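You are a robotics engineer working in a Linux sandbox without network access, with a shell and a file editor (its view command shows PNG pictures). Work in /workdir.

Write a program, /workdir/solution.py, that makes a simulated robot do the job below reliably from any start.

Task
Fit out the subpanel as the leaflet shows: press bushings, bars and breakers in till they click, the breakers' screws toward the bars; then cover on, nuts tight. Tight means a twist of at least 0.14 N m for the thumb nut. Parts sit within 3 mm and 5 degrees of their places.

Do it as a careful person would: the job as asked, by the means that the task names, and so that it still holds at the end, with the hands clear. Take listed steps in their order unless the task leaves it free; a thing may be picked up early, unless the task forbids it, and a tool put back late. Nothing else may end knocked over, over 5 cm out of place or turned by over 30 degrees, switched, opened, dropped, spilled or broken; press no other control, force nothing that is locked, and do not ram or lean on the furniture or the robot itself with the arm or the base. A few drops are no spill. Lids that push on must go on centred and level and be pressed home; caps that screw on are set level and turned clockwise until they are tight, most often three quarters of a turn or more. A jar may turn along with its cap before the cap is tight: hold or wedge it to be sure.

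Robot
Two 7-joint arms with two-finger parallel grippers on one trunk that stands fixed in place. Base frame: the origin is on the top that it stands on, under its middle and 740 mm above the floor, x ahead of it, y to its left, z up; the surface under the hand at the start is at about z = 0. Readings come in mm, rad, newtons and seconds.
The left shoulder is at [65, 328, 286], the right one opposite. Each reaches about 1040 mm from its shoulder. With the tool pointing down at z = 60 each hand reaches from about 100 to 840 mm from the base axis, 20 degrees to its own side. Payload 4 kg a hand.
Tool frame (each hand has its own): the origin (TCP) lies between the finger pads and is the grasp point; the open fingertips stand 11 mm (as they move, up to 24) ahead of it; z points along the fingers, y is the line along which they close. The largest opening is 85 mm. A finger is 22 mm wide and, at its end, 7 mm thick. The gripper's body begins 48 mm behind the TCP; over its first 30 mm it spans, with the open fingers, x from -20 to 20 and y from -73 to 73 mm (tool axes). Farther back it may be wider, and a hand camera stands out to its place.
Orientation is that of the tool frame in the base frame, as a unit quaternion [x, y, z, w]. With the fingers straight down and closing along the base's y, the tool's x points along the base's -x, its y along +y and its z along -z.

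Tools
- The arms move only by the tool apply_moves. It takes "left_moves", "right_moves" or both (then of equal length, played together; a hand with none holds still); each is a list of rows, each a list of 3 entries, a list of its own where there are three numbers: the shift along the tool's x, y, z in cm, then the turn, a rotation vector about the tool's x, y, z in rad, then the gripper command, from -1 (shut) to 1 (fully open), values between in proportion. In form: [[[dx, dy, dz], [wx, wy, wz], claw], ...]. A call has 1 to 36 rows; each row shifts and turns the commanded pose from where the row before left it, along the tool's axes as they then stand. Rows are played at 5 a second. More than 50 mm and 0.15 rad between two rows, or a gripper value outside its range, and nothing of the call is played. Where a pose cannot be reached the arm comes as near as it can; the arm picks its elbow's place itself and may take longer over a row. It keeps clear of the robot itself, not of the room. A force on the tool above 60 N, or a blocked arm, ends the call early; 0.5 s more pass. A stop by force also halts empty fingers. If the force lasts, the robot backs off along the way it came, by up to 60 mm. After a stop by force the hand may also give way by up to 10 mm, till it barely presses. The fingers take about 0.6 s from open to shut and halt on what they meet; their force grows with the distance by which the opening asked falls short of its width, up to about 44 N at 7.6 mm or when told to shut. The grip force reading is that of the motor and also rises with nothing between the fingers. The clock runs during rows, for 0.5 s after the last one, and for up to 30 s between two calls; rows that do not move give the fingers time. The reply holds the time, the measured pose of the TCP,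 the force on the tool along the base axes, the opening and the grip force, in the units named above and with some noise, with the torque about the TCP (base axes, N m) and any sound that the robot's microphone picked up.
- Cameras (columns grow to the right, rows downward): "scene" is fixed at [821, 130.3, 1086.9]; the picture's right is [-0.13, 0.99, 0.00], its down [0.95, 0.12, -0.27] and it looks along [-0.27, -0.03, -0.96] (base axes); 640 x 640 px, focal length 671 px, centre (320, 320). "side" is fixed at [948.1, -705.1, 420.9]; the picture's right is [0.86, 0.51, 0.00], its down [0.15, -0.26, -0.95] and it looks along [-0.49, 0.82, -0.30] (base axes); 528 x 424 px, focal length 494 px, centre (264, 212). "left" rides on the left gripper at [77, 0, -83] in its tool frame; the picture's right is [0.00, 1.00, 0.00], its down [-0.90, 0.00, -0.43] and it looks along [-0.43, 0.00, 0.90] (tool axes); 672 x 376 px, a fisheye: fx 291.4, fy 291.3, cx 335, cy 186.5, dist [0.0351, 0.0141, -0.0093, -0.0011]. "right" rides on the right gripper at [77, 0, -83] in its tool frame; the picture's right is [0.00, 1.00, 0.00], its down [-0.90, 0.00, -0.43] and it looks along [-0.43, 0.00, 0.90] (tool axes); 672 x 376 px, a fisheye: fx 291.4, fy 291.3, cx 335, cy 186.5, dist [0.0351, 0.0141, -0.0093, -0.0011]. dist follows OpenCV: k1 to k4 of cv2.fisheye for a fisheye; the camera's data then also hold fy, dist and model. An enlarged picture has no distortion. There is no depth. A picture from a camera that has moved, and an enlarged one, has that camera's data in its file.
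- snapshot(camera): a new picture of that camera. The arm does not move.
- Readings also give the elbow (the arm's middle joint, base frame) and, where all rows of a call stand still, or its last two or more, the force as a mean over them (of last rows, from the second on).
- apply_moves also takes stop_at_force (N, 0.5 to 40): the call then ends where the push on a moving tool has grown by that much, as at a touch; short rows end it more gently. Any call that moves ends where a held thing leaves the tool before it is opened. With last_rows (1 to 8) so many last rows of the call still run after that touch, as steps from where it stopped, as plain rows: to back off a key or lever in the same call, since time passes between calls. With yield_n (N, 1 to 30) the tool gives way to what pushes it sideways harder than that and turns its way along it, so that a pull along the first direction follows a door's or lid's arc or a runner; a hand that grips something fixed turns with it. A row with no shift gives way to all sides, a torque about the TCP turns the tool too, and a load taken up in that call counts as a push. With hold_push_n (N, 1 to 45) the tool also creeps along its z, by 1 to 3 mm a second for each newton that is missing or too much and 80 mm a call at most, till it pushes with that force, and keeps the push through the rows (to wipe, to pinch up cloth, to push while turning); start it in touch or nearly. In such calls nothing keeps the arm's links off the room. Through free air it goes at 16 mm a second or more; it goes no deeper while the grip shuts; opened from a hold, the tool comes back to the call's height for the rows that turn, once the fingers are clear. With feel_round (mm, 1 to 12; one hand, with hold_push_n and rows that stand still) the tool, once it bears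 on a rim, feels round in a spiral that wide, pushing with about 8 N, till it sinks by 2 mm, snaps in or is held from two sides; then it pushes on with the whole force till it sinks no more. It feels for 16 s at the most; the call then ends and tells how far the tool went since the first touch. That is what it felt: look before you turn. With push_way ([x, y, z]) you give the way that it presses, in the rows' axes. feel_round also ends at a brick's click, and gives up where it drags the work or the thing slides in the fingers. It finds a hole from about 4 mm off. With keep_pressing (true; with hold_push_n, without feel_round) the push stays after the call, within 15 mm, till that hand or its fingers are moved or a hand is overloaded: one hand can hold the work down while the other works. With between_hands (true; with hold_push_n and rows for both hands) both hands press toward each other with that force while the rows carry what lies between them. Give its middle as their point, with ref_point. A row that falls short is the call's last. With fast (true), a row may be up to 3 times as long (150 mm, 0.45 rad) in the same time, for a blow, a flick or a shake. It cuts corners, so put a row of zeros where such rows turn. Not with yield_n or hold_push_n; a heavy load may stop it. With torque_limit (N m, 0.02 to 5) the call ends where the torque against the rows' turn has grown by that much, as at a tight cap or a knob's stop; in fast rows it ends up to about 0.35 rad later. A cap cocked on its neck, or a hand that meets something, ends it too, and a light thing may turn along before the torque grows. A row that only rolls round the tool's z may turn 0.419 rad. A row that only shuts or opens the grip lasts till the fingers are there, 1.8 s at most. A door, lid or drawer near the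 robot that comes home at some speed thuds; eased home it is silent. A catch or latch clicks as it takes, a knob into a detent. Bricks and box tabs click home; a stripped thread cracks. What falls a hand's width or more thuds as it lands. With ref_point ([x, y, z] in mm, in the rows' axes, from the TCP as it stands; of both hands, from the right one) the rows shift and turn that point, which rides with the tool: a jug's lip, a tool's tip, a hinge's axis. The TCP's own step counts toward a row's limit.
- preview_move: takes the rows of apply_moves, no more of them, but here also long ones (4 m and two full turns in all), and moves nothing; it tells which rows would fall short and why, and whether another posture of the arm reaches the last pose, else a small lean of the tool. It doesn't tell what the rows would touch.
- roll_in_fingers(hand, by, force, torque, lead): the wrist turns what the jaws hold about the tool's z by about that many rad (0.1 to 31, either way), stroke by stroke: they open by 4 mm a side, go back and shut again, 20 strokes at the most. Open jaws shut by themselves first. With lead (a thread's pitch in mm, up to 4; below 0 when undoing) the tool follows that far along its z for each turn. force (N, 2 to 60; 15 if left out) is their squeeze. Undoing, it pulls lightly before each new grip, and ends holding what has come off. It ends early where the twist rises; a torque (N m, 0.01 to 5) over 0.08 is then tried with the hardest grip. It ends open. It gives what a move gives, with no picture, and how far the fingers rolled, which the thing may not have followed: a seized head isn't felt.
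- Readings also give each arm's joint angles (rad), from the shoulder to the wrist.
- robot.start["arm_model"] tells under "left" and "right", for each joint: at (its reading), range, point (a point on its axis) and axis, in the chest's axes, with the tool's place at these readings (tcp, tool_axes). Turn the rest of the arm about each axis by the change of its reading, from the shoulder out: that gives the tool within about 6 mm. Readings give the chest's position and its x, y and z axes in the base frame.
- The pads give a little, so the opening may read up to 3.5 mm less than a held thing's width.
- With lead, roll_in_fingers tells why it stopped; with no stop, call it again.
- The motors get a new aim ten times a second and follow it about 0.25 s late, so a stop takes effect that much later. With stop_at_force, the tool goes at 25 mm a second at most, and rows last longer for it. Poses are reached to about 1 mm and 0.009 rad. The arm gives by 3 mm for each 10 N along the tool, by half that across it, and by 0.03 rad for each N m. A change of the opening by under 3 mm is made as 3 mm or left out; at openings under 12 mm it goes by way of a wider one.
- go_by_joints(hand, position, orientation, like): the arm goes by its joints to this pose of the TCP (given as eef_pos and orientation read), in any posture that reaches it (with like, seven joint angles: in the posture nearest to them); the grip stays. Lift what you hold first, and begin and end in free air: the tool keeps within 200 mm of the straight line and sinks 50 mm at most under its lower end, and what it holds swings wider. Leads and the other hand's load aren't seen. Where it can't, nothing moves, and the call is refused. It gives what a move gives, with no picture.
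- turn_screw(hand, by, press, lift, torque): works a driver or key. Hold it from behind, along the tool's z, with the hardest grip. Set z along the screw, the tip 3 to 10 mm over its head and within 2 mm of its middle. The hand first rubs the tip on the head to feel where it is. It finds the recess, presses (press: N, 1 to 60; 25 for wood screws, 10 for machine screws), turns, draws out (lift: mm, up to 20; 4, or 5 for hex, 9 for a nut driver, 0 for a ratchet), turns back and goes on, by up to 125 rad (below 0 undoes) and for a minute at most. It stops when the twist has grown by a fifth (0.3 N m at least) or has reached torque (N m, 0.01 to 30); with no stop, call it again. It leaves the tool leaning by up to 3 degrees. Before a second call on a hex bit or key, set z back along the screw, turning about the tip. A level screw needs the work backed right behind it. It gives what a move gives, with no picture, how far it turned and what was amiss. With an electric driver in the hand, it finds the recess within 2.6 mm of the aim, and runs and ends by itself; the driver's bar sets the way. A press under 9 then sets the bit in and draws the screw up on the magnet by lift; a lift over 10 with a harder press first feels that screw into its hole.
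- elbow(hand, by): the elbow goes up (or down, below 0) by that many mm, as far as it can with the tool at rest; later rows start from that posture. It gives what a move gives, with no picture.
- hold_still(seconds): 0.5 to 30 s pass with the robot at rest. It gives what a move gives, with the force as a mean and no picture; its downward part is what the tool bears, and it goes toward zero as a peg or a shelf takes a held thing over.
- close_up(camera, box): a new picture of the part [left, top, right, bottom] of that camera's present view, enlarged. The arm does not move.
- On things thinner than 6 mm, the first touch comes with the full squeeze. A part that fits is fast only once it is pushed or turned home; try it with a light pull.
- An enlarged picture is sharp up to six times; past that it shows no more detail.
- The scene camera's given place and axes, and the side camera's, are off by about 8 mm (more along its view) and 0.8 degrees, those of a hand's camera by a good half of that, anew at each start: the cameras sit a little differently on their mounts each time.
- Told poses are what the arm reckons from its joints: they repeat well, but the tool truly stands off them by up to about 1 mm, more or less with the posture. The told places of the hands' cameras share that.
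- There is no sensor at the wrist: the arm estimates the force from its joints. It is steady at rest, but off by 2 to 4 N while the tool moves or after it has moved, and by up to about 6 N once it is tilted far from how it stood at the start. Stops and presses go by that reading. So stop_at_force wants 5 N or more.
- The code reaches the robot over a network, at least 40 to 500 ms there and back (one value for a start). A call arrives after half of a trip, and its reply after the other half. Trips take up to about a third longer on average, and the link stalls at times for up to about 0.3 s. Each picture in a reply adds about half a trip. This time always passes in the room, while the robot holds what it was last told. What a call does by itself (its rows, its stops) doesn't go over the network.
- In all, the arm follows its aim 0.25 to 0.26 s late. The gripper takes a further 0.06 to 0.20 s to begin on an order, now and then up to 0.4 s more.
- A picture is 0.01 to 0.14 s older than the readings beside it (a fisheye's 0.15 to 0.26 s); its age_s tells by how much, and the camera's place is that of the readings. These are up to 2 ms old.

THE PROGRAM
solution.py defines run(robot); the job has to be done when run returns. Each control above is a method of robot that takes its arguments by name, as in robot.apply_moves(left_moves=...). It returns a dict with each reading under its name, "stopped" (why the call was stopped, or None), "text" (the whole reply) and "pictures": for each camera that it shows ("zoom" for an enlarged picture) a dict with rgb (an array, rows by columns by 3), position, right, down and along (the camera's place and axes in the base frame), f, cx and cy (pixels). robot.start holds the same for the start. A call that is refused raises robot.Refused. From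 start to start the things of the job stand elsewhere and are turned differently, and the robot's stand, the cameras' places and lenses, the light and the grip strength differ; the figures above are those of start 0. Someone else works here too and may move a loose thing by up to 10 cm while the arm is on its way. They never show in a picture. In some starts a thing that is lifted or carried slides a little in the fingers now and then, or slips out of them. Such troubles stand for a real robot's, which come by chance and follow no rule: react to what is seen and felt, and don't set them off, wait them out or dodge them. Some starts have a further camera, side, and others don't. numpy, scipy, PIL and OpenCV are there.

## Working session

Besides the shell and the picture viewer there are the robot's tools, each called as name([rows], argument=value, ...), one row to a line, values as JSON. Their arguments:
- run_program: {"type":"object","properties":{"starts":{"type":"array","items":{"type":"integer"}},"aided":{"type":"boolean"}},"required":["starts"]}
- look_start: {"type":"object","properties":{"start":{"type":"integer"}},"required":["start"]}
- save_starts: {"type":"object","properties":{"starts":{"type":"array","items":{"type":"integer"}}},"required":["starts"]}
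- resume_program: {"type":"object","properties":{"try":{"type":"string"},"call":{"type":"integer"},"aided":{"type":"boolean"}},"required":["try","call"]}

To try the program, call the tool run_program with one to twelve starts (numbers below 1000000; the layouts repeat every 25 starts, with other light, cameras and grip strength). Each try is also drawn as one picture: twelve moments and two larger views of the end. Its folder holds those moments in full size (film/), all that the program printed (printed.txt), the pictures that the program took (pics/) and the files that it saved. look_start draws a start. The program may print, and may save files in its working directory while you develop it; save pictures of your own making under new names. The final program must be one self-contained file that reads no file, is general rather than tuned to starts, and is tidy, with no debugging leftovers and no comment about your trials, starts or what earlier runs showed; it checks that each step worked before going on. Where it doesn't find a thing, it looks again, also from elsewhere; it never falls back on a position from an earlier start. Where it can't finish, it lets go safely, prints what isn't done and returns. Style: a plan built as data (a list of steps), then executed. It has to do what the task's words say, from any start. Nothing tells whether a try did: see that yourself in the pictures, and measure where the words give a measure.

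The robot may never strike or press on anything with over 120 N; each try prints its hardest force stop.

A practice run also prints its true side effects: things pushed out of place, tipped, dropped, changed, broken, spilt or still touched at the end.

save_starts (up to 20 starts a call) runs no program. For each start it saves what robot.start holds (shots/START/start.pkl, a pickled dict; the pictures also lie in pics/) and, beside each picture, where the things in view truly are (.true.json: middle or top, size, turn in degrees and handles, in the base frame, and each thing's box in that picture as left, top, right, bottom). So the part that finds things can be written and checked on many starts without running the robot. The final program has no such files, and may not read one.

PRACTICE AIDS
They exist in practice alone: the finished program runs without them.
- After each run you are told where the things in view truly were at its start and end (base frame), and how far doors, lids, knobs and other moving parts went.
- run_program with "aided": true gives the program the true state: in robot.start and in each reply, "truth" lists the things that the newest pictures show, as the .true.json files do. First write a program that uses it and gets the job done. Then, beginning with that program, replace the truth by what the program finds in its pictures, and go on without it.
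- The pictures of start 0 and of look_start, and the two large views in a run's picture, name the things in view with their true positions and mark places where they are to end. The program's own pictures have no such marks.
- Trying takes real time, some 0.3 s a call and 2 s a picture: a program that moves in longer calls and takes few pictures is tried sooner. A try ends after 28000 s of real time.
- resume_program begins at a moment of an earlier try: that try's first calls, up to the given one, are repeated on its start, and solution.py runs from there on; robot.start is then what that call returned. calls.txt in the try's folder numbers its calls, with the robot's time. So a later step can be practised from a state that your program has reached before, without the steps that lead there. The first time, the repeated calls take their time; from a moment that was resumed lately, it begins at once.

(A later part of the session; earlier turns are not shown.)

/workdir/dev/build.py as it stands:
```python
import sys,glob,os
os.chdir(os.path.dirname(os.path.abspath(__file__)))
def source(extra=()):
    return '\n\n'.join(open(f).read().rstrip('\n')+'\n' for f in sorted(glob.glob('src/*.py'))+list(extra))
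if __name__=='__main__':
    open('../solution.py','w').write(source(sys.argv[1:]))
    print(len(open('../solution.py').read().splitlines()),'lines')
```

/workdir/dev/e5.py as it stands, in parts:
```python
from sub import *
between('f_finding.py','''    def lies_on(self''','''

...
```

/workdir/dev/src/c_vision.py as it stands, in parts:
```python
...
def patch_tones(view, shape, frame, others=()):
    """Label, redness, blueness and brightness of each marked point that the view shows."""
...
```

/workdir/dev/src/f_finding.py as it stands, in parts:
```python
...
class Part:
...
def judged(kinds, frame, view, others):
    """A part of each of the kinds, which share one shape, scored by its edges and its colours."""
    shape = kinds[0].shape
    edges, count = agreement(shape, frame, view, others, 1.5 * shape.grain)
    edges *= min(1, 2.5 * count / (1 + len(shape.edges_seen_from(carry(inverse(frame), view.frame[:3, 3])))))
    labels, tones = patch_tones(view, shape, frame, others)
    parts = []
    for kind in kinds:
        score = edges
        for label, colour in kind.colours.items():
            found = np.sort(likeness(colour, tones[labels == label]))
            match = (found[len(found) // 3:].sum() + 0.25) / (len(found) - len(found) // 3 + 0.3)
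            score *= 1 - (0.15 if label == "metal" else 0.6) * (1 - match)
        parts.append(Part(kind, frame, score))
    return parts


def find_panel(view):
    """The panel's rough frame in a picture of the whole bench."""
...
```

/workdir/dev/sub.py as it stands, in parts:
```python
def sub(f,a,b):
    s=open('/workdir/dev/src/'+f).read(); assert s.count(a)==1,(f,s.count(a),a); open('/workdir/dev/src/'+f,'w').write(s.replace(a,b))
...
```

```bash
cd /workdir/dev/src; cat h_planning.py; cat e_cameras.py
```

```text
# ---------------------------------------------------------------- choosing grips

LOOK_BACK, HOVER, STANDOFF, STEEPEST = 90.0, 70.0, 50.0, 48 * DEG
EYE = (77, 0, -83)


@dataclass(eq=False)
class Grip:
    """The tool's frame in the frame of the part that it holds."""
    kind: Kind
    frame: np.ndarray
    width: float
    seats: bool
    cost: float = 0.0
    measured: bool = False

    def hand(self, tool, wider=0.0):
        return hand_shape(round(min(85, self.width + wider), 1)).blocks(tool)

    def part(self, tool):
        return Part(self.kind, tool @ inverse(self.frame))

    def body(self, tool):
        return np.r_[self.hand(tool), self.part(tool).blocks]


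@lru_cache(None)
def grips(kind):
    """Every way to take a part of this kind without touching it elsewhere."""
    found, solid = [], kind.shape.blocks(np.eye(4))
    for clamp, step, side, back in product(kind.clamps, range(24), (1, -1), (0, 2.5, 5)):
        approach = turn(clamp.axis * step * 15 * DEG) @ (X if clamp.axis[2] else -Z)
        place = clamp.centre + approach * (clamp.depth - back - fingertip(clamp.width))
        frame = pose(place, np.c_[np.cross(side * clamp.axis, approach), side * clamp.axis, approach])
        cost = 0.4 * back + 0.3 * min(step % 6, -step % 6) + 0.12 * abs(clamp.centre[0]) * clamp.seats
        grip = Grip(kind, frame, clamp.width, clamp.seats, cost)
        if back <= clamp.depth + 1 and distances(grip.hand(frame, 2), solid, 1).min() > -0.3:
            found.append(grip)
    return found


@dataclass(eq=False)
class Move:
    """Where a hand is to go with a grip, and how wide it opens there."""
    cost: float
    hand: str
    tool: np.ndarray
    grip: Grip
    wider: float = 0.0
    part: Part = None
    taker: Grip = None

    @property
    def opening(self):
        return min(85.0, self.grip.width + self.wider)


def cheapest(options, judge, enough, limit=np.inf):
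    """The best of the first `enough` feasible moves; an option is a least cost and the judge's arguments."""
    moves = []
    for least, *arguments in sorted(options, key=lambda option: option[0]):
        if least >= limit or len(moves) == enough:
            break
        move = judge(*arguments)
        if move:
            move.cost += least
            moves.append(move)
            limit = min(limit, move.cost)
    return min(moves, key=lambda move: move.cost, default=None)


@lru_cache(None)
def takers(grip):
    """The seating grips that another hand can take while this one holds, each with its cost."""
    given, found = np.concatenate([grip.hand(grip.frame)] + [grip.hand(backed(grip.frame, back), 12) for back in (0, 25)]), []
    for taker in grips(grip.kind):
        if taker.seats and taker.frame[2, 2] < -0.9 and taker.frame[:3, 2] @ grip.frame[:3, 2] < 0.55:
            room = distances(given, taker.hand(taker.frame), 10).min()
            for back in (0, 25, STANDOFF):
                if room > 2.5:
                    room = min(room, distances(grip.hand(grip.frame), taker.hand(backed(taker.frame, back), 14), 10).min())
            if room > 2.5:
                found.append((taker.cost + 6 * tilt_of(taker.frame) + tightness(room, 10), taker))
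    return found


def tightness(room, wanted):
    return 3 * max(0.0, 1 - room / wanted) ** 2


def hidden(points, tool, screens):
    """The share of the points that the camera on the tool cannot see."""
    return np.any([shape.hides(frame, carry(tool, EYE), points) for shape, frame, _ in screens], 0).mean()


class Planner:
    """Plans how a part gets to its seat, for the bench as it now stands.  `failures` are tool frames to avoid."""

    def __init__(self, rig, world, step, failures, without=None):
        self.rig, self.world, self.step, self.failures = rig, world, step, failures
        self.obstacles, self.seat = world.obstacles(without), world.panel @ step.seat
        self.seating, self.handing, self.setting_down, self.free_spots = (
            lru_cache(None)(method) for method in (self.seating, self.handing, self.setting_down, self.free_spots))

    def strain(self, hand, *tools):
        """The cost of the arm's postures for these frames, the first of which is where it works."""
        arm, slack, room = self.rig.arms[hand], 1.0, 30.0
        for tool in tools:
            angles = arm.posture(tool)
            if angles is None:
                return None
            slack, room = min(slack, arm.slack(angles)), min(room, arm.room(angles, self.obstacles))
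            if slack < 0.12 or room < 6:
                return None
        failed = sum(distance < 15 and angle < 0.4 for distance, angle in (gap(tools[0], tool) for tool in self.failures))
        return tightness(slack, 0.6) + 2 * tightness(room, 30) + 3 * failed ** 2

    def detour(self, hand, tool):
        distance, angle = gap(self.rig.tool(hand), tool)
        return 0.001 * distance + 0.15 * angle + 0.6 * (distance > 130 or angle > 0.2)

    def looking(self, place):
        """The move that shows the place to a hand's camera, or None."""
        ring, screens = place + circle(0, 0, 22, 0, 8), self.world.screens()

        def judge(hand, tool):
            strain = self.strain(hand, tool, shifted(tool, Z * 40))
            if strain is None or distances(hand_shape(85).blocks(tool), self.obstacles).min() < 30:
                return None
            return Move(strain + 3 * hidden(ring, tool, screens), hand, tool, None)

        options = []
        for hand, yaw, lean, distance in product(HANDS, range(0, 360, 30), (0, -20, 20), (240, 320)):
            tool = self.world.cameras.aim(hand, place, distance, yaw * DEG, lean * DEG)
            options.append((self.detour(hand, tool) + abs(lean) / 40 + distance / 160, hand, tool))
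        return cheapest(options, judge, 20)

    def lowering(self, hand, grip, tool, least):
        """The move that brings a held part straight down to the tool's frame and lets it go, or None."""
        for wider in (10, 6):
            stations = [grip.hand(shifted(tool, Z * up), more) for up in (0, 15, 35) for more in (0, wider)]
            room = distances(np.concatenate(stations), self.obstacles, 4).min()
            if room > (1.5 if wider > 6 else least):
                strain = self.strain(hand, tool, shifted(tool, Z * HOVER))
                return None if strain is None else Move(strain + tightness(room, 4), hand, tool, grip, wider)
        return None

    def seating(self, hand, grip):
        if not grip.seats or grip.kind is not self.step.kind or tilt_of(grip.frame) > self.step.steepest:
            return None
        tools = [self.seat @ same @ grip.frame for same in grip.kind.symmetries]
        return cheapest([(6 * tilt_of(tool) + self.detour(hand, tool), tool) for tool in tools],
                        lambda tool: self.lowering(hand, grip, tool, -2.0 if grip.measured else 0.5), 6)

    def retaking(self):
        """The move that would grip a part which lies on the seat, or None."""
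        options = [(grip.cost + 6 * tilt_of(grip.frame), hand, grip) for hand, grip in product(HANDS, grips(self.step.kind))]
        return cheapest(options, self.seating, 8)

    def handing(self, hand, grip):
        """The move that offers the part to the other hand, which can then seat it; or None."""
        def judge(taker):
            seating = self.seating(OTHER[hand], taker)
            move = self.meeting(hand, grip, taker) if seating else None
            if move:
                move.cost += seating.cost - 6 * tilt_of(taker.frame)
            return move

        return cheapest(takers(grip), judge, 4) if grip.kind is self.step.kind else None

    def meeting(self, hand, grip, taker):
        """Where two hands with these grips can meet, low over the board and beside the panel."""
        across = unit(grip.frame[:3, 2] - taker.frame[:3, 2])
        down = unit(grip.frame[:3, 2] + taker.frame[:3, 2] + 1e-3 * np.cross(across, taker.frame[:3, 1]))
        down = unit(down - across * (down @ across))

        def judge(place, yaw):
            way = turn(Z * yaw) @ Y * -SIDE[hand]
            frame = pose(place, np.c_[-Z, way, np.cross(-Z, way)] @ np.c_[down, across, np.cross(down, across)].T)
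            giver, receiver = (frame @ pose(-grip.kind.shape.middle) @ each.frame for each in (grip, taker))
            if distances(np.r_[grip.body(giver), taker.hand(receiver, 14)], self.obstacles, 20).min() < 20:
                return None
            strains = (self.strain(hand, giver, backed(giver, 70)), self.strain(OTHER[hand], receiver, backed(receiver, STANDOFF)))
            return None if None in strains else Move(sum(strains), hand, giver, grip, 12, taker=taker)

        places = [(cost + rise / 100, carry(self.world.bench, (x, y, 120 + rise))) for rise in (0, 50) for cost, x, y in (
            (0, 230, -70), (0.2, 230, 30), (0.3, -240, -40), (0.6, 60, -160), (0.7, -80, -160), (2, 0, 0))]
        return cheapest([(cost + abs(yaw), place, yaw) for cost, place in places for yaw in (0, -0.45, 0.45)], judge, 3, 3.0)

    def free_spots(self, kind):
        """Places on the board with room all round and within easy reach, each with its cost."""
        spots = np.array(list(product(np.arange(-310, 311, 20), np.arange(-170, 71, 20), [0])), float)
        spots, half = carry(self.world.bench, spots), 0.75 * kind.shape.radius
        cubes = np.c_[spots + Z * 35, np.tile([half, half, 30, *self.world.bench[:3, :3].ravel()], (len(spots), 1))]
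        rooms = distances(cubes, self.obstacles[len(BENCH.boxes) - len(CLEATS) * kind.small:], 45)
        reaches = np.min([np.linalg.norm((spots - arm.shoulder)[:, :2], axis=1) for arm in self.rig.arms.values()], 0)
        costs = [tightness(room, 40) + max(0, abs(reach - 480) - 110) / 30 for room, reach in zip(rooms, reaches)]
        chosen = []
        for k in np.argsort(costs):
            if rooms[k] > 4 and all(np.linalg.norm(spots[k] - spot) > 70 for _, spot in chosen):
                chosen.append((costs[k], spots[k]))
        return chosen[:8]

    def setting_down(self, hand, grip):
        """The move that lays the part on a free spot, or None.

        It is set upright if the grip allows; else it is laid across the arm, where a leaning hand gets at it best.
        """
        kind, options = grip.kind, []
        for (rest, _), (cost, spot) in product(kind.rests, self.free_spots(kind)):
            outward = unit((spot - self.rig.arms[hand].shoulder) * [1, 1, 0])
            for frame in turned_about(kind.shape, rest, spot + Z * 3, 30 * DEG):
                tool, lying = frame @ grip.frame, 5 * (1 - rest[2, 2]) + 2 * abs(frame[:3, 2] @ outward)
                if tilt_of(tool) < STEEPEST:
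                    options.append((cost + lying + tilt_of(tool) + self.detour(hand, tool), tool))
        return cheapest(options, lambda tool: self.lowering(hand, grip, tool, 1.0), 3)

    def sequels(self, grip):
        """The ways to go on from a grip, each with its least cost."""
        if grip.kind is not self.step.kind:
            return [(0, self.setting_down)]
        tilt = tilt_of(grip.frame)
        ways = [(16 + 6 * (tilt > STEEPEST), self.setting_down), (4, self.handing)]
        return ways + [(2 * tilt, self.seating)] * bool(grip.seats and tilt <= self.step.steepest)

    def picking(self, parts, hands=HANDS):
        """The best move to take one of the parts, or None."""
        around = {part: self.world.obstacles(part) for part in parts}
        screens = {part: self.world.screens(part) for part in parts}

        @lru_cache(None)
        def access(part, grip, same):
            """The cost of getting the fingers to the grip and how much wider they open for it; or None."""
            tool = part.frame @ part.kind.aliases[same] @ grip.frame
            if distances(grip.hand(tool, 9), around[part], 1).min() < 0.7:
                return None
            rooms = {wider: distances(np.concatenate([grip.hand(tool)] + [
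                grip.hand(backed(tool, back), wider) for back in (0, 18, 45, LOOK_BACK)]), around[part], 5).min() for wider in (16, 9)}
            cost, wider = min((tightness(room, 5) + (wider < 16), wider) for wider, room in rooms.items())
            cost += 3 * hidden(part.corners + Z * 3, backed(tool, LOOK_BACK), screens[part])
            return (cost, wider) if rooms[wider] > 0.7 else None

        def judge(part, grip, same, hand, tool, sequel):
            way_in = access(part, grip, same)
            strain = way_in and self.strain(hand, tool, backed(tool, LOOK_BACK), shifted(tool, Z * 80))
            after = None if strain is None else sequel(hand, grip)
            return after and Move(way_in[0] + strain + after.cost, hand, tool, grip, way_in[1], part)

        options = []
        for part in parts:
            for same, grip in product(range(len(part.kind.aliases)), grips(part.kind)):
                tool = part.frame @ part.kind.aliases[same] @ grip.frame
                if tilt_of(tool) < STEEPEST:
                    cost = grip.cost + 2 * tilt_of(tool) + 8 * max(0, 0.55 - part.score)
                    options += [(cost + least + self.detour(hand, tool), part, grip, same, hand, tool, sequel)
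                                for hand, (least, sequel) in product(hands, self.sequels(grip))]
        return cheapest(options, judge, 60)

    def next_pick(self):
        """The move to take a part for the step, one that has dropped into the panel first, or else one in its way."""
        seats = [self.world.panel @ step.seat for step in PLAN if step.kind is self.step.kind and step is not self.step]
        wanted = [part for part in self.world.loose
                  if part.kind is self.step.kind and not any(part.lies_on(seat, 7) for seat in seats)]
        strays = [part for part in wanted if self.world.over_panel(part.corners).any()]
        nearby = [part for part in self.world.loose if part.kind.clamps and part.kind.small and part not in wanted
                  and not self.world.over_panel(part.middle) and any(part.distance(other) < 25 for other in wanted)]
        return self.picking(strays) or self.picking(wanted) or self.picking(nearby)
# ---------------------------------------------------------------- the cameras

class Cameras:
    """Takes enlarged pictures of places in the room."""

    def __init__(self, rig):
        self.rig, self.lenses = rig, rig.robot.start["pictures"]
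        self.mounts = {camera: np.eye(4) for camera in ("scene", *HANDS)}
        self.seats = {hand: inverse(rig.tool(hand)) @ told_frame(self.lenses[hand]) for hand in HANDS}

    def frame(self, camera):
        told = self.rig.tool(camera) @ self.seats[camera] if camera in HANDS else told_frame(self.lenses[camera])
        return told @ self.mounts[camera]

    def pixels(self, camera, points):
        lens, local = self.lenses[camera], carry(inverse(self.frame(camera)), points)
        angle = np.arctan2(np.linalg.norm(local[:, :2], axis=1), local[:, 2])
        radius = np.tan(angle)
        if lens.get("model") == "fisheye":
            radius = angle * np.polyval([*lens["dist"][::-1], 1], angle ** 2)
        return [lens["cx"], lens["cy"]] + lens["f"] * radius[:, None] * unit(local[:, :2])

    def overview(self):
        return View("scene", self.rig.call("snapshot", camera="scene")["pictures"]["scene"], self.mounts)

    def look(self, camera, points):
        """A picture that just takes in the points, as far as the camera sees them."""
        size = np.array(self.lenses[camera]["rgb"].shape[1::-1])
        pixels = np.clip(self.pixels(camera, points), 0, size)
        half = np.clip(np.ptp(pixels, axis=0).max() / 2, size.max() / 12, size.min() / 2)
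        centre = np.clip((pixels.min(0) + pixels.max(0)) / 2, half, size - half)
        reply = self.rig.call("close_up", camera=camera, box=[int(v) for v in np.r_[centre - half, centre + half]])
        screens = [(hand_shape(round(self.rig.width(hand)), hand != camera), self.rig.tool(hand), 2.0)
                   for hand in HANDS]
        return View(camera, reply["pictures"]["zoom"], self.mounts, screens)

    def aim(self, hand, target, distance, yaw, lean):
        """The tool's frame that has the target in the middle of the hand's picture."""
        axes = turn(Z * yaw) @ turn(Y * lean) @ fingers_down(0 * Z, 0)[:3, :3]
        return pose(target - axes @ carry(self.seats[hand], distance * Z), axes)

    def align(self, hand, sightings, pads):
        """Sets the camera's mount so that its sightings of the panel and of its own fingers agree.

        A sighting is the camera's told frame and the frame seen from it; with the pads the tool's frame comes too.
        Gives the panel's frame.
        """
        def misfit(values):
            mount, panel = as_frame(values[:6]), sightings[0][1] @ as_frame(values[6:])
            errors = [as_six(inverse(panel) @ told @ mount @ inverse(told) @ seen) for told, seen in sightings]
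            near = [carry(told @ mount @ inverse(told) @ seen, PADS.middle) - carry(tool, PADS.middle) for told, seen, tool in pads]
            return np.r_[np.ravel(errors / np.array([0.6, 0.6, 0.7, 0.004, 0.004, 0.003])), np.median(near, 0) / 0.2,
                         values[:6] / [6, 6, 6, 0.01, 0.01, 0.01], panel[2, 3] - BOARD_TOP, panel[2, :2] / 0.002]

        solution = least_squares(misfit, np.zeros(12))
        if np.abs(solution.fun).max() > 6:
            raise Trouble(f"the {hand} camera's pictures of the panel disagree")
        self.mounts[hand] = as_frame(solution.x[:6])
        return sightings[0][1] @ as_frame(solution.x[6:])
```

```bash
cd /workdir/dev; cat sub.py; cat rf.sh; cat fake.py | head -150; cat t34.py; cat t47.py
```

```text
def sub(f,a,b):
    s=open('/workdir/dev/src/'+f).read(); assert s.count(a)==1,(f,s.count(a),a); open('/workdir/dev/src/'+f,'w').write(s.replace(a,b))
def between(f,a,b,new):
    s=open('/workdir/dev/src/'+f).read(); assert s.count(a)==1,(f,s.count(a),a); i=s.index(a); j=s.index(b,i) if b else len(s); open('/workdir/dev/src/'+f,'w').write(s[:i]+new+s[j:])
f(){ for i in $*; do OMP_NUM_THREADS=1 timeout 130 python fake.py $i 2>&1 | sed -E 's/bushing\[[^;]*t0\][^;]*; //g; s/thumb n\[. w20 t0\][^;]*; //g; s/[0-9]+ A br\[. w44 t0\][^;]*; //g'; done; }
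f $1 > o1.txt & f $2 > o2.txt; wait; cat o1.txt o2.txt
"""Kinematic dry run of the job: no pictures, parts from parts.pkl."""
from lib import *
import traceback
class Fake:
    class Refused(Exception): pass
    def __init__(s,i):
        s.start=start(i); s.arms={h:Arm(s.start,h) for h in HANDS}; s.t=0; s.n=0
        s.q={h:np.array(s.start[f'{h}_joint angles']) for h in HANDS}; s.w={h:85. for h in HANDS}
        s.T={h:s.arms[h].chain(s.q[h])[0] for h in HANDS}; s.counts={}
    def reply(s,text='',stopped=None,**k):
        d=dict(text=text,stopped=stopped,time_s=s.t,**k); s.n+=1
        for h in HANDS:
            d[f'{h}_eef_pos']=s.T[h][:3,3].copy(); d[f'{h}_orientation']=Rotation.from_matrix(s.T[h][:3,:3]).as_quat()
            d[f'{h}_joint angles']=s.q[h].copy(); d[f'{h}_grip_width']=s.w[h]; d[f'{h}_contact_force']=[0,0,0]
        return d
    def apply_moves(s,left_moves=None,right_moves=None,**o):
        h='left' if left_moves else 'right'; rows=left_moves or right_moves; s.t+=.8+.2*len(rows)
        for d,w,g in rows:
            assert np.linalg.norm(d)<5.01 and np.linalg.norm(w)<.151,(d,w)
            G=s.T[h]@pose(np.array(d)*10,turn(w)); q=s.arms[h].follow(s.q[h],G,rounds=10)
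            if q is None or s.arms[h].slack(q)<0: print('   !! unreachable',h,G[:3,3],q); return s.reply()
            s.q[h]=q; s.T[h]=G; s.w[h]=(g+1)*42.5 if g>-1 else s.width(h)
        return s.reply('heard: snap' if o.get('hold_push_n',0)>12 else '')
    def elbow(s,hand,by):
        q=s.arms[hand].follow(s.q[hand],s.T[hand],True,14); s.t+=3; s.counts['elbow']=s.counts.get('elbow',0)+1
        if q is not None: s.q[hand]=q
        return s.reply()
    def go_by_joints(s,hand,position,orientation,like):
        s.t+=np.abs(s.q[hand]-like).max()/.3; s.counts['joints']=s.counts.get('joints',0)+1
        s.q[hand]=np.array(like); s.T[hand]=pose(position,Rotation.from_quat(orientation).as_matrix()); return s.reply()
    def roll_in_fingers(s,**k): return s.reply(stopped='twist',**{'fingers rolled':0})
import lib; lib.PATIENCE=2
def dry(i,verbose=True,parts=None):
    f=Fake(i); job=Job(f); M,P=pickle.load(open(f'../runs/012_start{i}/cal.pkl','rb')); W=job.world
    job.park(*HANDS)
    W.panel=W.bench=P; W.loose=[Part(KINDS[n],fr,sc) for n,fr,sc in parts or pickle.load(open(f'../runs/012_start{i}/parts.pkl','rb'))]
    W.survey=W.inspect=W.measure_panel=W.measure_stud=lambda *a:True; W.take=W.loose.remove; job.in_place=lambda *a:True; job.hunt=lambda k:None; job.examine=lambda h,k:job.held[k].part(job.rig.tool(k))
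    job.lower=lambda hand,tool,beyond:(job.rig.go(hand,shifted(tool,Z*job.step.touch)),0)[1]
    co=job.close_on; held={}; ev=[]
    f.width=lambda h:held.get(h,0)
    def close_on(h,g,tool,*a):
        held[h]=g.width; ev.append('%s w%d t%d'%(h[0].upper(),g.width,tilt_of(tool)/DEG)); co(h,g,tool,*a)
    job.close_on=close_on; sd=job.set_down
    job.set_down=lambda h:(ev.append('down(%s)'%job.held[h].kind.name[:2]),sd(h),ev.append(str(carry(inverse(P),W.loose[-1].middle).round()[:2])))
    tv=job.rig.travel
    def travel(h,G,*a):
        try: tv(h,G,*a)
        except Trouble: print('TRAVEL',h,job.rig.tool(h)[:3,3],job.rig.joints(h),'->',G[:3,3],G[:3,2],job.rig.arms[h].posture(G)); raise
    job.rig.travel=travel
    for st in PLAN:
        t0=time.time(); t=f.t; ev.clear(); ok=job.persist(st.name,partial(job.fit_part,st))
        print(f'{st.name[:7]}[{" ".join(ev)}] {f.t-t:.0f}s/{time.time()-t0:.1f}'+('' if ok else ' FAILED'),end='; ',flush=True)
        if not ok: break
    print('\n== start',i,'robot %.0f s'%f.t,f.n,'calls',f.counts)
if __name__=='__main__':
    for i in map(int,sys.argv[1:]): dry(i)
"""Dry run: can a dropped part be brought to its seat from any rest and place?"""
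from fake import *
from scipy.spatial import ConvexHull
rng=np.random.default_rng(int(sys.argv[1])); where=sys.argv[2]
def rests(kind):
    c=kind.shape.corners; H=ConvexHull(c); com=kind.shape.middle*[1,1,.9]; out=[]
    for eq,sim in zip(H.equations,H.simplices):
        p=com-eq[:3]*(eq[:3]@com+eq[3]); w=np.linalg.lstsq(np.r_[c[sim].T,[[1,1,1]]],np.r_[p,1],rcond=None)[0]
        if w.min()>-1e-6 and not any(eq[:3]@o>.99 for o in out) and not(kind.round and abs(eq[2])<.5 and any(abs(o[2])<.5 for o in out)): out.append(eq[:3])
    return out
R={k:rests(k) for k in KINDS.values() if k.clamps and k.small}
lib.PATIENCE=1; t00=time.time()
while time.time()-t00<float(sys.argv[3]):
    i=rng.choice([0,1,2,4,5,6,7,9,12,13,16,17]); n=rng.choice([0,2,3,4,5,6,8,9,11,13,14]); st=PLAN[n]; kind=st.kind
    f=Fake(i); job=Job(f); M,P=pickle.load(open(f'../runs/012_start{i}/cal.pkl','rb')); W=job.world; job.park(*HANDS); W.panel=W.bench=P
    W.seats=[(s.kind,s.seat) for s in PLAN[:n]]; job.rig.clicks=min(n,12)
    for nm,fr,sc in pickle.load(open(f'../runs/012_start{i}/parts.pkl','rb')):
        if KINDS[nm] is not kind and W.missing(KINDS[nm])>0: W.loose.append(Part(KINDS[nm],fr,sc))
    for _ in range(300):
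        down=R[kind][rng.integers(len(R[kind]))]
        A=turn(Z*rng.uniform(0,7))@turn(swing_between(down+1e-7,-Z)); xy=rng.uniform([-115,-90],[115,90]) if where=='panel' else rng.uniform([-340,-210],[340,110])
        part=W.fallen(kind,pose(carry(P,(*xy,0)),A)@pose(-kind.shape.middle),.7)
        if (where=='panel' or not W.over_panel(part.middle)) and all(part.distance(t)>-.6 for t in W.things()): break
    W.loose.append(part); f0=part.frame
    W.survey=W.inspect=W.measure_panel=W.measure_stud=lambda *a:True; W.take=W.loose.remove; job.in_place=lambda *a:True; job.hunt=lambda k:None; job.examine=lambda h,k:job.held[k].part(job.rig.tool(k))
    W.doubt=lambda p:None; job.lower=lambda hand,tool,beyond:job.rig.go(hand,tool); co=job.close_on; held={}; ev=[]; f.width=lambda h:held.get(h,0)
    def close_on(h,g,tool,*a): held[h]=g.width; ev.append('%s%d/%d'%(h[0].upper(),g.width,tilt_of(tool)/DEG)); co(h,g,tool,*a)
    job.close_on=close_on; sd=job.set_down; job.set_down=lambda h:(ev.append('down'),sd(h)); t=time.time()
    try: job.fit_part(st); res=''
    except Trouble as e: res='FAIL '+str(e)[-25:]
    fr=inverse(P)@f0
    print(i,st.name[:7],n,(10*fr[2,:3]).round().astype(int),carry(fr,kind.shape.middle).round().astype(int)[:2],'y%d'%(heading(fr[:3,0])/DEG),' '.join(ev),res,'%.0fs'%(time.time()-t),flush=True)
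"""first survey on recorded pictures, against the truth"""
from rp import *
import rp
def first_views(run):
    if run.startswith('012'):
        M,P=pickle.load(open(f'../runs/{run}/cal.pkl','rb')); D=[d for d in records(f'../runs/{run}/data.pkl') if isinstance(d,dict) and d.get('cam')=='scene']
        vs=[view_of(d,M) for d in D]; i=int(run.split('start')[1]); j=Job(type('R',(),dict(start=start(i)))); j.cameras.mounts.update(M); j.world.panel=j.world.bench=P
        ov=[v for v in vs if v.focal<900][-1]; return j,ov,[v for v in vs[-16:] if v.focal>900],truth(i)
    n=moments(run,'survey')[0]; j=at(run,n,'survey'); R=rec(run)[1]; vs=[]; T={}
    for k in range(n+1,n+40):
        p=R[k][3].get('pictures')
        if not p: break
        vs.append(View('scene',list(reply(run,k)['pictures'].values())[0],j.cameras.mounts)); pass
    T={tuple(t['centre']):t for k in range(1,n+12) for t in R[k][3].get('truth',[])}
    return j,[v for v in vs if v.focal<900][0],[v for v in vs if v.focal>900],list(T.values())
NAME={'bushing':'bushing','nut':'nut','neutral bar':'neutral','ground bar':'ground','60 A breaker':'double','30 A breaker':'white','20 A breaker':'grey','15 A breaker':'black s','cover':'cover','tray':'tray','leaflet':'leaflet'}
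if __name__=='__main__':
  for run in sys.argv[1:]:
    try: j,ov,vs,T=first_views(run)
    except Exception as e: print(run,'skip',repr(e)); continue
    W=j.world; j.cameras.overview=lambda:ov
    j.cameras.look=lambda c,pts:min(vs,key=lambda v:np.linalg.norm(v.project(pts)[0].mean(0)-v.size/2))
    t=time.time(); W.survey(); o=[]
    for p in W.loose:
        d=min([np.linalg.norm(p.middle-t_['centre']) for t_ in T if NAME[p.kind.name] in t_['name']]+[99])
        if p.kind.name=='tray': o.append('tray %.2f %s'%(p.score,carry(inverse(W.bench),p.middle).round()[:2]))
        elif p.kind is LEAFLET: o.append('leaf %.2f %.0f'%(p.score,d))
        elif d>6 and T: o.append('WRONG %s %.2f %.0f'%(p.kind.name,p.score,d))
    dist=lambda p:min([np.linalg.norm(p.middle-t_['centre']) for t_ in T if NAME[p.kind.name] in t_['name']]+[99])
    print(run,[x for x in o if 'WRONG' in x],'; '.join('%s x%d: %s'%(k.name[:7],W.missing(k),' '.join('%.2f/%.0f'%(p.score,dist(p)) for p in W.leads_to(k))) for k in KINDS.values() if W.missing(k)),flush=True); rp._C.clear()
```

```bash
cd /workdir/dev; python - <<'E'
from sub import *
sub('f_finding.py','''    """A part of each of the kinds, which share one shape, scored by its edges and its colours."""''','''    """A part of each of the kinds, which share one shape, scored by its edges and its colours.

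    Where two kinds fit about equally well, neither counts fully.
    """''')
sub('f_finding.py','''        parts.append(Part(kind, frame, score))
    return parts


def find_panel''','''        scores.append(score)
    doubt = 0.88 if sum(score > 0.9 * max(scores) for score in scores) > 1 else 1
    return [Part(kind, frame, score * doubt) for kind, score in zip(kinds, scores)]


def find_panel''')
sub('f_finding.py','''    labels, tones = patch_tones(view, shape, frame, others)
    parts = []
''','''    labels, tones = patch_tones(view, shape, frame, others)
    scores = []
''')
E
sed -i 's/job.lower=lambda hand,tool,beyond:job.rig.go(hand,tool);/job.lower=lambda hand,tool,beyond:job.rig.go(hand,shifted(tool,Z*job.step.touch*(beyond==6)));/' t34.py
sed -i 's/job.lower=lambda hand,tool,beyond:(job.rig.go(hand,shifted(tool,Z\*job.step.touch)),0)\[1\]/job.lower=lambda hand,tool,beyond:job.rig.go(hand,shifted(tool,Z*job.step.touch*(beyond==6)))/' fake.py
bash rf.sh "0 12" "6 13"
```

```text
neutral[L w12 t0] 28s/0.8; ground [L w56 t3 R w12 t45] 69s/9.5; 20 A br[L w72 t0 R w44 t45] 55s/8.1; 20 A br[L w72 t19 R w44 t60] 47s/3.8; cover[R w12 t0] 33s/0.6; 
== start 0 robot 541 s 268 calls {'joints': 1, 'elbow': 5}
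neutral[L w21 t15 R w12 t45] 68s/13.3; ground [R w21 t4 L w12 t45] 61s/8.0; 60 A br[R w72 t14 L w44 t52] 58s/4.1; 15 A br[R w72 t0 L w44 t45] 59s/4.4; 15 A br[R w72 t15 L w44 t37] 54s/1.7; 30 A br[R w72 t0 L w44 t45] 59s/4.1; 20 A br[L w72 t37 down(20) [  70. -170.] L w44 t0] 56s/1.5; 15 A br[R w44 t18 down(15) [ 230. -170.] R w72 t0 L w44 t45] 98s/9.0; cover[R w12 t0] 32s/0.4; 
== start 12 robot 742 s 336 calls {'joints': 1, 'elbow': 11}
neutral[L w12 t0] 29s/1.1; ground [L w56 t16 R w12 t60] 62s/4.7; 15 A br[L w72 t4 R w44 t45] 58s/2.7; 20 A br[L w72 t0 R w44 t45] 50s/3.1; 15 A br[R w72 t8 L w44 t37] 67s/2.6; cover[R w12 t0] 33s/0.5; 
== start 6 robot 582 s 283 calls {'elbow': 8}
neutral[R w21 t15 L w12 t45] 56s/10.9; ground [R w21 t36 L w12 t45] 51s/4.7; 15 A br[L w72 t2 R w44 t45] 51s/2.9; 20 A br[L w72 t4 R w44 t37] 50s/1.7; 15 A br[L w72 t21 R w44 t45] 56s/2.7; cover[L w12 t0] 38s/0.5; 
== start 13 robot 582 s 279 calls {'elbow': 4}
```

```bash
cd /workdir/dev; cat t35.py | head -40; cat x_dev.py; cat x_drop.py; cat brief.sh
```

```text
"""Dry run: can a dropped part be brought to its seat from any rest and place?"""
from fake import *
from scipy.spatial import ConvexHull
rng=np.random.default_rng(int(sys.argv[1])); where=sys.argv[2]
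def rests(kind):
    c=kind.shape.corners; H=ConvexHull(c); com=kind.shape.middle*[1,1,.9]; out=[]
    for eq,sim in zip(H.equations,H.simplices):
        p=com-eq[:3]*(eq[:3]@com+eq[3]); w=np.linalg.lstsq(np.r_[c[sim].T,[[1,1,1]]],np.r_[p,1],rcond=None)[0]
        if w.min()>-1e-6 and not any(eq[:3]@o>.99 for o in out) and not(kind.round and abs(eq[2])<.5 and any(abs(o[2])<.5 for o in out)): out.append(eq[:3])
    return out
R={k:rests(k) for k in KINDS.values() if k.clamps and k.small}
for k in (NUT,KINDS['bushing']): R[k]=[X]
lib.PATIENCE=1; t00=time.time()
while time.time()-t00<float(sys.argv[3]):
    i=rng.choice([0,1,2,4,5,6,7,9,12,13,16,17]); n=rng.choice([0,2,13,14]); st=PLAN[n]; kind=st.kind
    f=Fake(i); job=Job(f); M,P=pickle.load(open(f'../runs/012_start{i}/cal.pkl','rb')); W=job.world; job.park(*HANDS); W.panel=W.bench=P
    W.seats=[(s.kind,s.seat) for s in PLAN[:n]]; job.rig.clicks=min(n,12)
    for nm,fr,sc in pickle.load(open(f'../runs/012_start{i}/parts.pkl','rb')):
        if KINDS[nm] is not kind and W.missing(KINDS[nm])>0: W.loose.append(Part(KINDS[nm],fr,sc))
    for _ in range(300):
        down=R[kind][rng.integers(len(R[kind]))]
        A=turn(Z*rng.uniform(0,7))@turn(swing_between(down+1e-7,-Z)); xy=rng.uniform([-115,-90],[115,90]) if where=='panel' else rng.uniform([-340,-210],[340,110])
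        part=W.fallen(kind,pose(carry(P,(*xy,0)),A)@pose(-kind.shape.middle),.7)
        if (where=='panel' or not W.over_panel(part.middle)) and all(part.distance(t)>-.6 for t in W.things()): break
    W.loose.append(part); f0=part.frame
    W.survey=W.inspect=W.measure_panel=W.measure_stud=lambda *a:True; W.take=W.loose.remove; job.in_place=lambda *a:True; job.hunt=lambda k:None; job.examine=lambda h,k:job.held[k].part(job.rig.tool(k))
    W.doubt=lambda p:None; job.lower=lambda hand,tool,beyond:job.rig.go(hand,tool); co=job.close_on; held={}; ev=[]; f.width=lambda h:held.get(h,0)
    def close_on(h,g,tool,*a): held[h]=g.width; ev.append('%s%d/%d'%(h[0].upper(),g.width,tilt_of(tool)/DEG)); co(h,g,tool,*a)
    job.close_on=close_on; sd=job.set_down; job.set_down=lambda h:(ev.append('down'),sd(h)); t=time.time()
    try: job.fit_part(st); res=''
    except Trouble as e: res='FAIL '+str(e)[-25:]
    fr=inverse(P)@f0
    print(i,st.name[:7],n,(10*fr[2,:3]).round().astype(int),carry(fr,kind.shape.middle).round().astype(int)[:2],'y%d'%(heading(fr[:3,0])/DEG),' '.join(ev),res,'%.0fs'%(time.time()-t),flush=True)
# ---- dev hooks
import sys, time, pickle, traceback, builtins
np.set_printoptions(precision=1,suppress=True,linewidth=200)
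LOG=open('log.txt','w',buffering=1); REC=open('rec.pkl','wb'); JOB=[None]; N=[0]; T0=time.time()
def log(*a): builtins.print(*a,file=LOG)
def now(): return JOB[0].rig.reading['time_s'] if JOB[0] else 0
def print(*a): log('PRINT',*a); builtins.print('%.0f #%d'%(now(),N[0]),str(' '.join(map(str,a)))[:130])
def slim(x): return {k:({c:{a:b for a,b in p.items() if a!='rgb'} for c,p in v.items()} if k=='pictures' else v) for k,v in x.items()}
class Proxy:
    def __init__(s,r): s.r=r; s.start=r.start; s.Refused=r.Refused; pickle.dump(('start',0,r.start),REC)
    def __getattr__(s,name):
        def f(**k):
            N[0]+=1
            try: x=getattr(s.r,name)(**k)
            except s.Refused as e: log('  #%d REFUSED'%N[0],name,e); raise
            pickle.dump(('reply',N[0],name,slim(x),k),REC); REC.flush()
            h='left' if 'left_moves' in k else 'right' if 'right_moves' in k else k.get('hand')
            if h:
                ex=[l for l in x['text'].splitlines() if not l.startswith(('left','right','chest','time_s','truth','stops so'))]
                o={a:b for a,b in k.items() if a in('stop_at_force','hold_push_n','feel_round','by','torque_limit')}
                log('  #%d %.0f %s %s n%d'%(N[0],x['time_s'],h[0],name[:5],len(k.get(h+'_moves',[]))),o or '',np.array(x[h+'_eef_pos']),'F',np.array(x[h+'_contact_force']),'w',x[h+'_grip_width'],' | '.join(ex).replace('the force on the tool changed by as much as asked','touch')[:200])
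            return x
        return f
def state():
    j=JOB[0]; W=j.world
    return dict(loose=[(p.kind.name,p.frame,p.score) for p in W.loose],ghosts=[g.middle for g in W.ghosts],before=[(k.name,getattr(v,'n',0),[p.frame for p in ps]) for k,(v,ps) in W.before.items()],overview=getattr(W.overview,'n',0),leads=[(p.kind.name,p.frame,p.score) for p in W.leads],lifted=[k.name for k in W.lifted],unfound={k.name:n for k,n in j.unfound.items()},clicks=j.rig.clicks,seats=[(k.name,s) for k,s in W.seats],panel=W.panel,bench=W.bench,mounts=dict(j.cameras.mounts),
      held={h:(g.kind.name,g.frame,g.width,g.seats) for h,g in j.held.items()},step=j.step and j.step.name,failures=list(j.failures),asked=dict(j.rig.asked),reading=slim(j.rig.reading))
def show(p):
    f=inverse(JOB[0].world.bench)@p.frame
    return '%s %s up%s yaw%.0f s%.2f'%(p.kind.name[:6],p.middle.round(),(10*f[2,:3]).round().astype(int),heading(f[:3,0])/DEG,p.score)
def enc(a):
    return ('part',JOB[0].world.loose.index(a)) if isinstance(a,Part) and a in JOB[0].world.loose else ('lead',a.kind.name,a.frame,a.score) if isinstance(a,Part) else ('kind',a.name) if isinstance(a,Kind) else a if isinstance(a,(str,tuple,float,int)) else None
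def hook(cls,name,after=None):
    f=getattr(cls,name)
    def g(self,*a,**k):
        n=N[0]; s=state(); pickle.dump(('state',n,name,[enc(x) for x in a],s),REC); t=time.process_time()
        try: r=f(self,*a,**k)
        except Trouble as e: log('@%d'%n,name,'TROUBLE',e); raise
        if after: log('@%d'%n,name,'cpu%.0f'%(time.process_time()-t),after(s,r,*a))
        return r
    setattr(cls,name,g)
def diff(a,b): v=as_six(inverse(a)@b); return '%s %s'%(v[:3],v[3:]/DEG)
def a_survey(s,r):
    W=JOB[0].world; old=[f for _,f,_ in s['loose']]; new=[p for p in W.loose if not any(gap(p.frame,f)[0]<1e-6 for f in old)]
    gone=[show(Part(KINDS[n],f,c)) for n,f,c in s['loose'] if not any(gap(p.frame,f)[0]<1e-6 for p in W.loose)]
    return 'missing %s'%[k.name for k in KINDS.values() if W.missing(k)>0]+''.join('\n      new '+show(p) for p in new)+''.join('\n      gone '+p for p in gone)
hook(World,'survey',a_survey)
hook(World,'inspect',lambda s,r,h,p:show(p)+' moved '+diff(s['loose'][JOB[0].world.loose.index(p)][1],p.frame))
hook(World,'measure_panel',lambda s,r,*a:diff(JOB[0].world.bench,JOB[0].world.panel))
hook(World,'measure_stud',lambda s,r,*a:diff(JOB[0].world.bench,JOB[0].world.panel))
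hook(Job,'examine',lambda s,r,h,k:'s%.2f %s %s'%(r.score,JOB[0].held[k].kind.name,diff(inverse(s['held'][k][1]),inverse(JOB[0].held[k].frame))))
hook(Job,'in_place',lambda s,r,h,p,*a:'%s %s'%(r,diff(JOB[0].world.panel@JOB[0].step.seat,p.frame)))
hook(Job,'lower',lambda s,r,h,t,b:'%.1f'%JOB[0].height_over(h,t))
hook(World,'discover',lambda s,r,h,p:'lead '+show(p)+' -> '+'; '.join(show(q)+'*'*(q in JOB[0].world.loose) for q in r))
hook(World,'hints',lambda s,r,k:'; '.join(map(show,r)))
hook(Job,'hunt',lambda s,r,K:' '.join('%s:%d'%(k.name,JOB[0].world.missing(k)) for k in K))
hook(Job,'retake',lambda s,r:r and 'RETAKEN')
hook(Planner,'next_pick',lambda s,m:m and '%s w%d tilt%.0f cost%.1f %s'%(m.hand,m.grip.width,tilt_of(m.tool)/DEG,m.cost,show(m.part)))
hook(Job,'let_go',lambda s,r,*a:'off '+diff(JOB[0].world.panel@JOB[0].step.seat,pose(r.frame[:3,3],JOB[0].world.panel[:3,:3]))[:-16])
_ov=Cameras.overview
def overview(self): v=_ov(self); v.n=N[0]; return v
Cameras.overview=overview
hook(World,'changes',lambda s,r,k:'; '.join(map(show,r)))
_al=Cameras.align
def align(self,h,a,b): r=_al(self,h,a,b); log('align',h,len(b),as_six(self.mounts[h])*[1,1,1,1e3,1e3,1e3],r[:3,3]); return r
Cameras.align=align
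for _n in('hand_over','set_down','recover','bring_home'): hook(Job,_n)
_init=Job.__init__
def init(self,r): _init(self,r); JOB[0]=self
Job.__init__=init
_fit=Job.fit_part
def fit_part(self,st): log('=== %s at %.0f s, #%d, real %.0f'%(st.name,now(),N[0],time.time()-T0)); pickle.dump(('state',N[0],'step',[st.name],state()),REC); _fit(self,st)
Job.fit_part=fit_part
_run=run
def run(robot):
    try: _run(Proxy(robot))
    except Exception: log(traceback.format_exc()); builtins.print(traceback.format_exc()[-500:])
    REC.flush()
# ---- dev: lets go of parts on purpose, to practise finding them again
import zlib
RNG=[None]; PLANNED={}; P_DROP=0.5
def drop_now(j,hand):
    r=j.rig; w=r.width(hand); log('DROP',j.held[hand].kind.name,show(j.held[hand].part(r.tool(hand))))
    r.grip(hand,min(85,w+14)); r.play(hand,[r.aims[hand]]*3); r.rise=None; r.go(hand,shifted(r.aims[hand],Z*RNG[0].choice([45]))); r.grip(hand,0)
    raise Trouble('dropped on purpose')
def due(j,phase):
    if RNG[0] is None: RNG[0]=np.random.default_rng(zlib.crc32(j.rig.robot.start['pictures']['scene']['rgb'].tobytes()))
    if j.step not in PLANNED: PLANNED[j.step]=RNG[0].choice(['lift','way','hover','low'],p=[.3,.25,.25,.2]) if RNG[0].random()<(P_DROP if j.step.kind.small else .7) else None
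    if PLANNED[j.step]==phase: PLANNED[j.step]=None; return True
_pick=Job.pick
def pick(j,m):
    _pick(j,m); h=m.hand
    if due(j,'lift'): drop_now(j,h)
Job.pick=pick
_hover=Job.hover
def hover(j,h):
    if due(j,'way'):
        m=j.planner().seating(h,j.held[h]); g=shifted(m.tool,Z*HOVER); st=j.rig.route(h,g,j.held[h].body,np.r_[j.world.obstacles(),j.rig.blocks(OTHER[h])])
        if st and st[0]: j.rig.play(h,st[0][:max(1,int(len(st[0])*RNG[0].uniform(.3,.95)))])
        drop_now(j,h)
    m=_hover(j,h)
    if due(j,'hover'): drop_now(j,h)
    if due(j,'low'): j.rig.go(h,shifted(m.tool,j.world.panel[:3,:3]@j.step.aside+Z*(j.step.above+RNG[0].uniform(0,15))),step=10); drop_now(j,h)
    return m
Job.hover=hover
# one line per try: touches (L), pushes (p), clicks (*), troubles (T)
for d in $*; do echo -n "$(basename $d): "; awk '/^===/{printf "|%s%s", $2,substr($3,1,1)} /lower cpu/{printf " %s",$4} /hold_push_n/{match($0,/hold_push_n.: [0-9]+/); p=substr($0,RSTART+14,RLENGTH-14)} /snap/{printf " p%s*",p; p=""} /in_place/{printf " (%s)",$4} /^PRINT/{printf " T"} END{print ""}' $d/log.txt; done
```

```bash
cd /workdir/dev; sed -e 's/job.lower=lambda hand,tool,beyond:job.rig.go(hand,tool);/job.lower=lambda hand,tool,beyond:job.rig.go(hand,shifted(tool,Z*job.step.touch*(beyond==6)));/' -i t35.py
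sed -e 's/^for k in (NUT.*/R[NUT]=[Z,Z,X,-Z]/' -e 's/rng.choice(\[0,2,13,14\])/rng.choice([13,14])/' t35.py > t50.py
(OMP_NUM_THREADS=1 python t50.py 1 panel 150 > o1.txt 2>&1 & OMP_NUM_THREADS=1 python t50.py 2 board 150 > o2.txt 2>&1; wait); cat o1.txt; echo; cat o2.txt
```

```text
6 thumb n 14 [-10   0   0] [ 66 -35] y-92 L20/14 down L20/44 down L20/0  20s
1 thumb n 13 [ 0  0 10] [-68 -43] y26 L20/0  1s
1 thumb n 13 [ 0  0 10] [-3 87] y-22 L20/0  1s
12 thumb n 14 [  0   0 -10] [-51 -61] y-7 R20/0 L20/89  10s
12 thumb n 13 [  0   0 -10] [ 96 -83] y20 L20/0 R20/90  11s
13 thumb n 14 [ 0  0 10] [-55  61] y-167 R20/0  1s
16 thumb n 14 [-10   0   0] [ 58 -63] y24 L20/45 down L20/0  11s
7 thumb n 14 [  0   0 -10] [-71  54] y135 L20/0 R20/90  7s
12 thumb n 13 [  0   0 -10] [82 65] y167 R20/0 L20/89  10s
16 thumb n 14 [  0   0 -10] [-113   26] y-25 L20/0 R20/90  8s
6 thumb n 13 [-10   0   0] [-50 -51] y110 L11/15 down L20/45 down L20/0  24s
12 thumb n 14 [ 0  0 10] [96 59] y135 L20/0  1s
0 thumb n 13 [ 0  0 10] [-59  48] y174 L20/0  2s
16 thumb n 13 [ 0  0 10] [ 75 -60] y-19 L20/0  1s
13 thumb n 13 [  0   0 -10] [ 44 -58] y-7 R20/0 L20/89  9s
7 thumb n 13 [ 0  0 10] [-59 -44] y-50 R20/0  1s
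2 thumb n 13 [  0   0 -10] [61 36] y-31 R20/0 L20/89  5s
13 thumb n 13 [  0   0 -10] [78 41] y100 R20/0 L20/89  6s
7 thumb n 13 [  0   0 -10] [-90 -53] y-32 R20/0 L20/90  12s
6 thumb n 13 [  0   0 -10] [67 47] y130 L20/0 R20/90  8s

16 thumb n 13 [  0   0 -10] [-277  -18] y-168 L20/0 R20/90  14s
4 thumb n 14 [-10   0   0] [-303 -122] y-149 L20/45 down R20/0  18s
2 thumb n 14 [-10   0   0] [ 91 100] y-10 L20/0 down L20/45 down L20/0  17s
16 thumb n 14 [  0   0 -10] [ 187 -108] y-137 L20/0 R20/90  8s
16 thumb n 14 [  0   0 -10] [-267 -177] y143 R20/0 L20/89  9s
6 thumb n 14 [-10   0   0] [  16 -141] y-88 L11/14 down L20/44 down L20/0  23s
4 thumb n 13 [  0   0 -10] [-78 102] y154 R20/0 L20/90  11s
13 thumb n 14 [  0   0 -10] [-207 -155] y28 L20/0 R20/90  9s
13 thumb n 13 [  0   0 -10] [-263 -204] y107 R20/0 L20/89  15s
16 thumb n 14 [  0   0 -10] [297  30] y67 L20/0 R20/90  15s
0 thumb n 14 [ 0  0 10] [ 316 -137] y113 L20/0  1s
9 thumb n 13 [-10   0   0] [-311 -115] y-2 R20/14 down R20/45 down R20/0  21s
```

```bash
cd /workdir/dev; python build.py x_dev.py; cd ..; python -c "import ast;ast.parse(open('solution.py').read())"; grep -c DROP solution.py
```

```text
2516 lines
0
```

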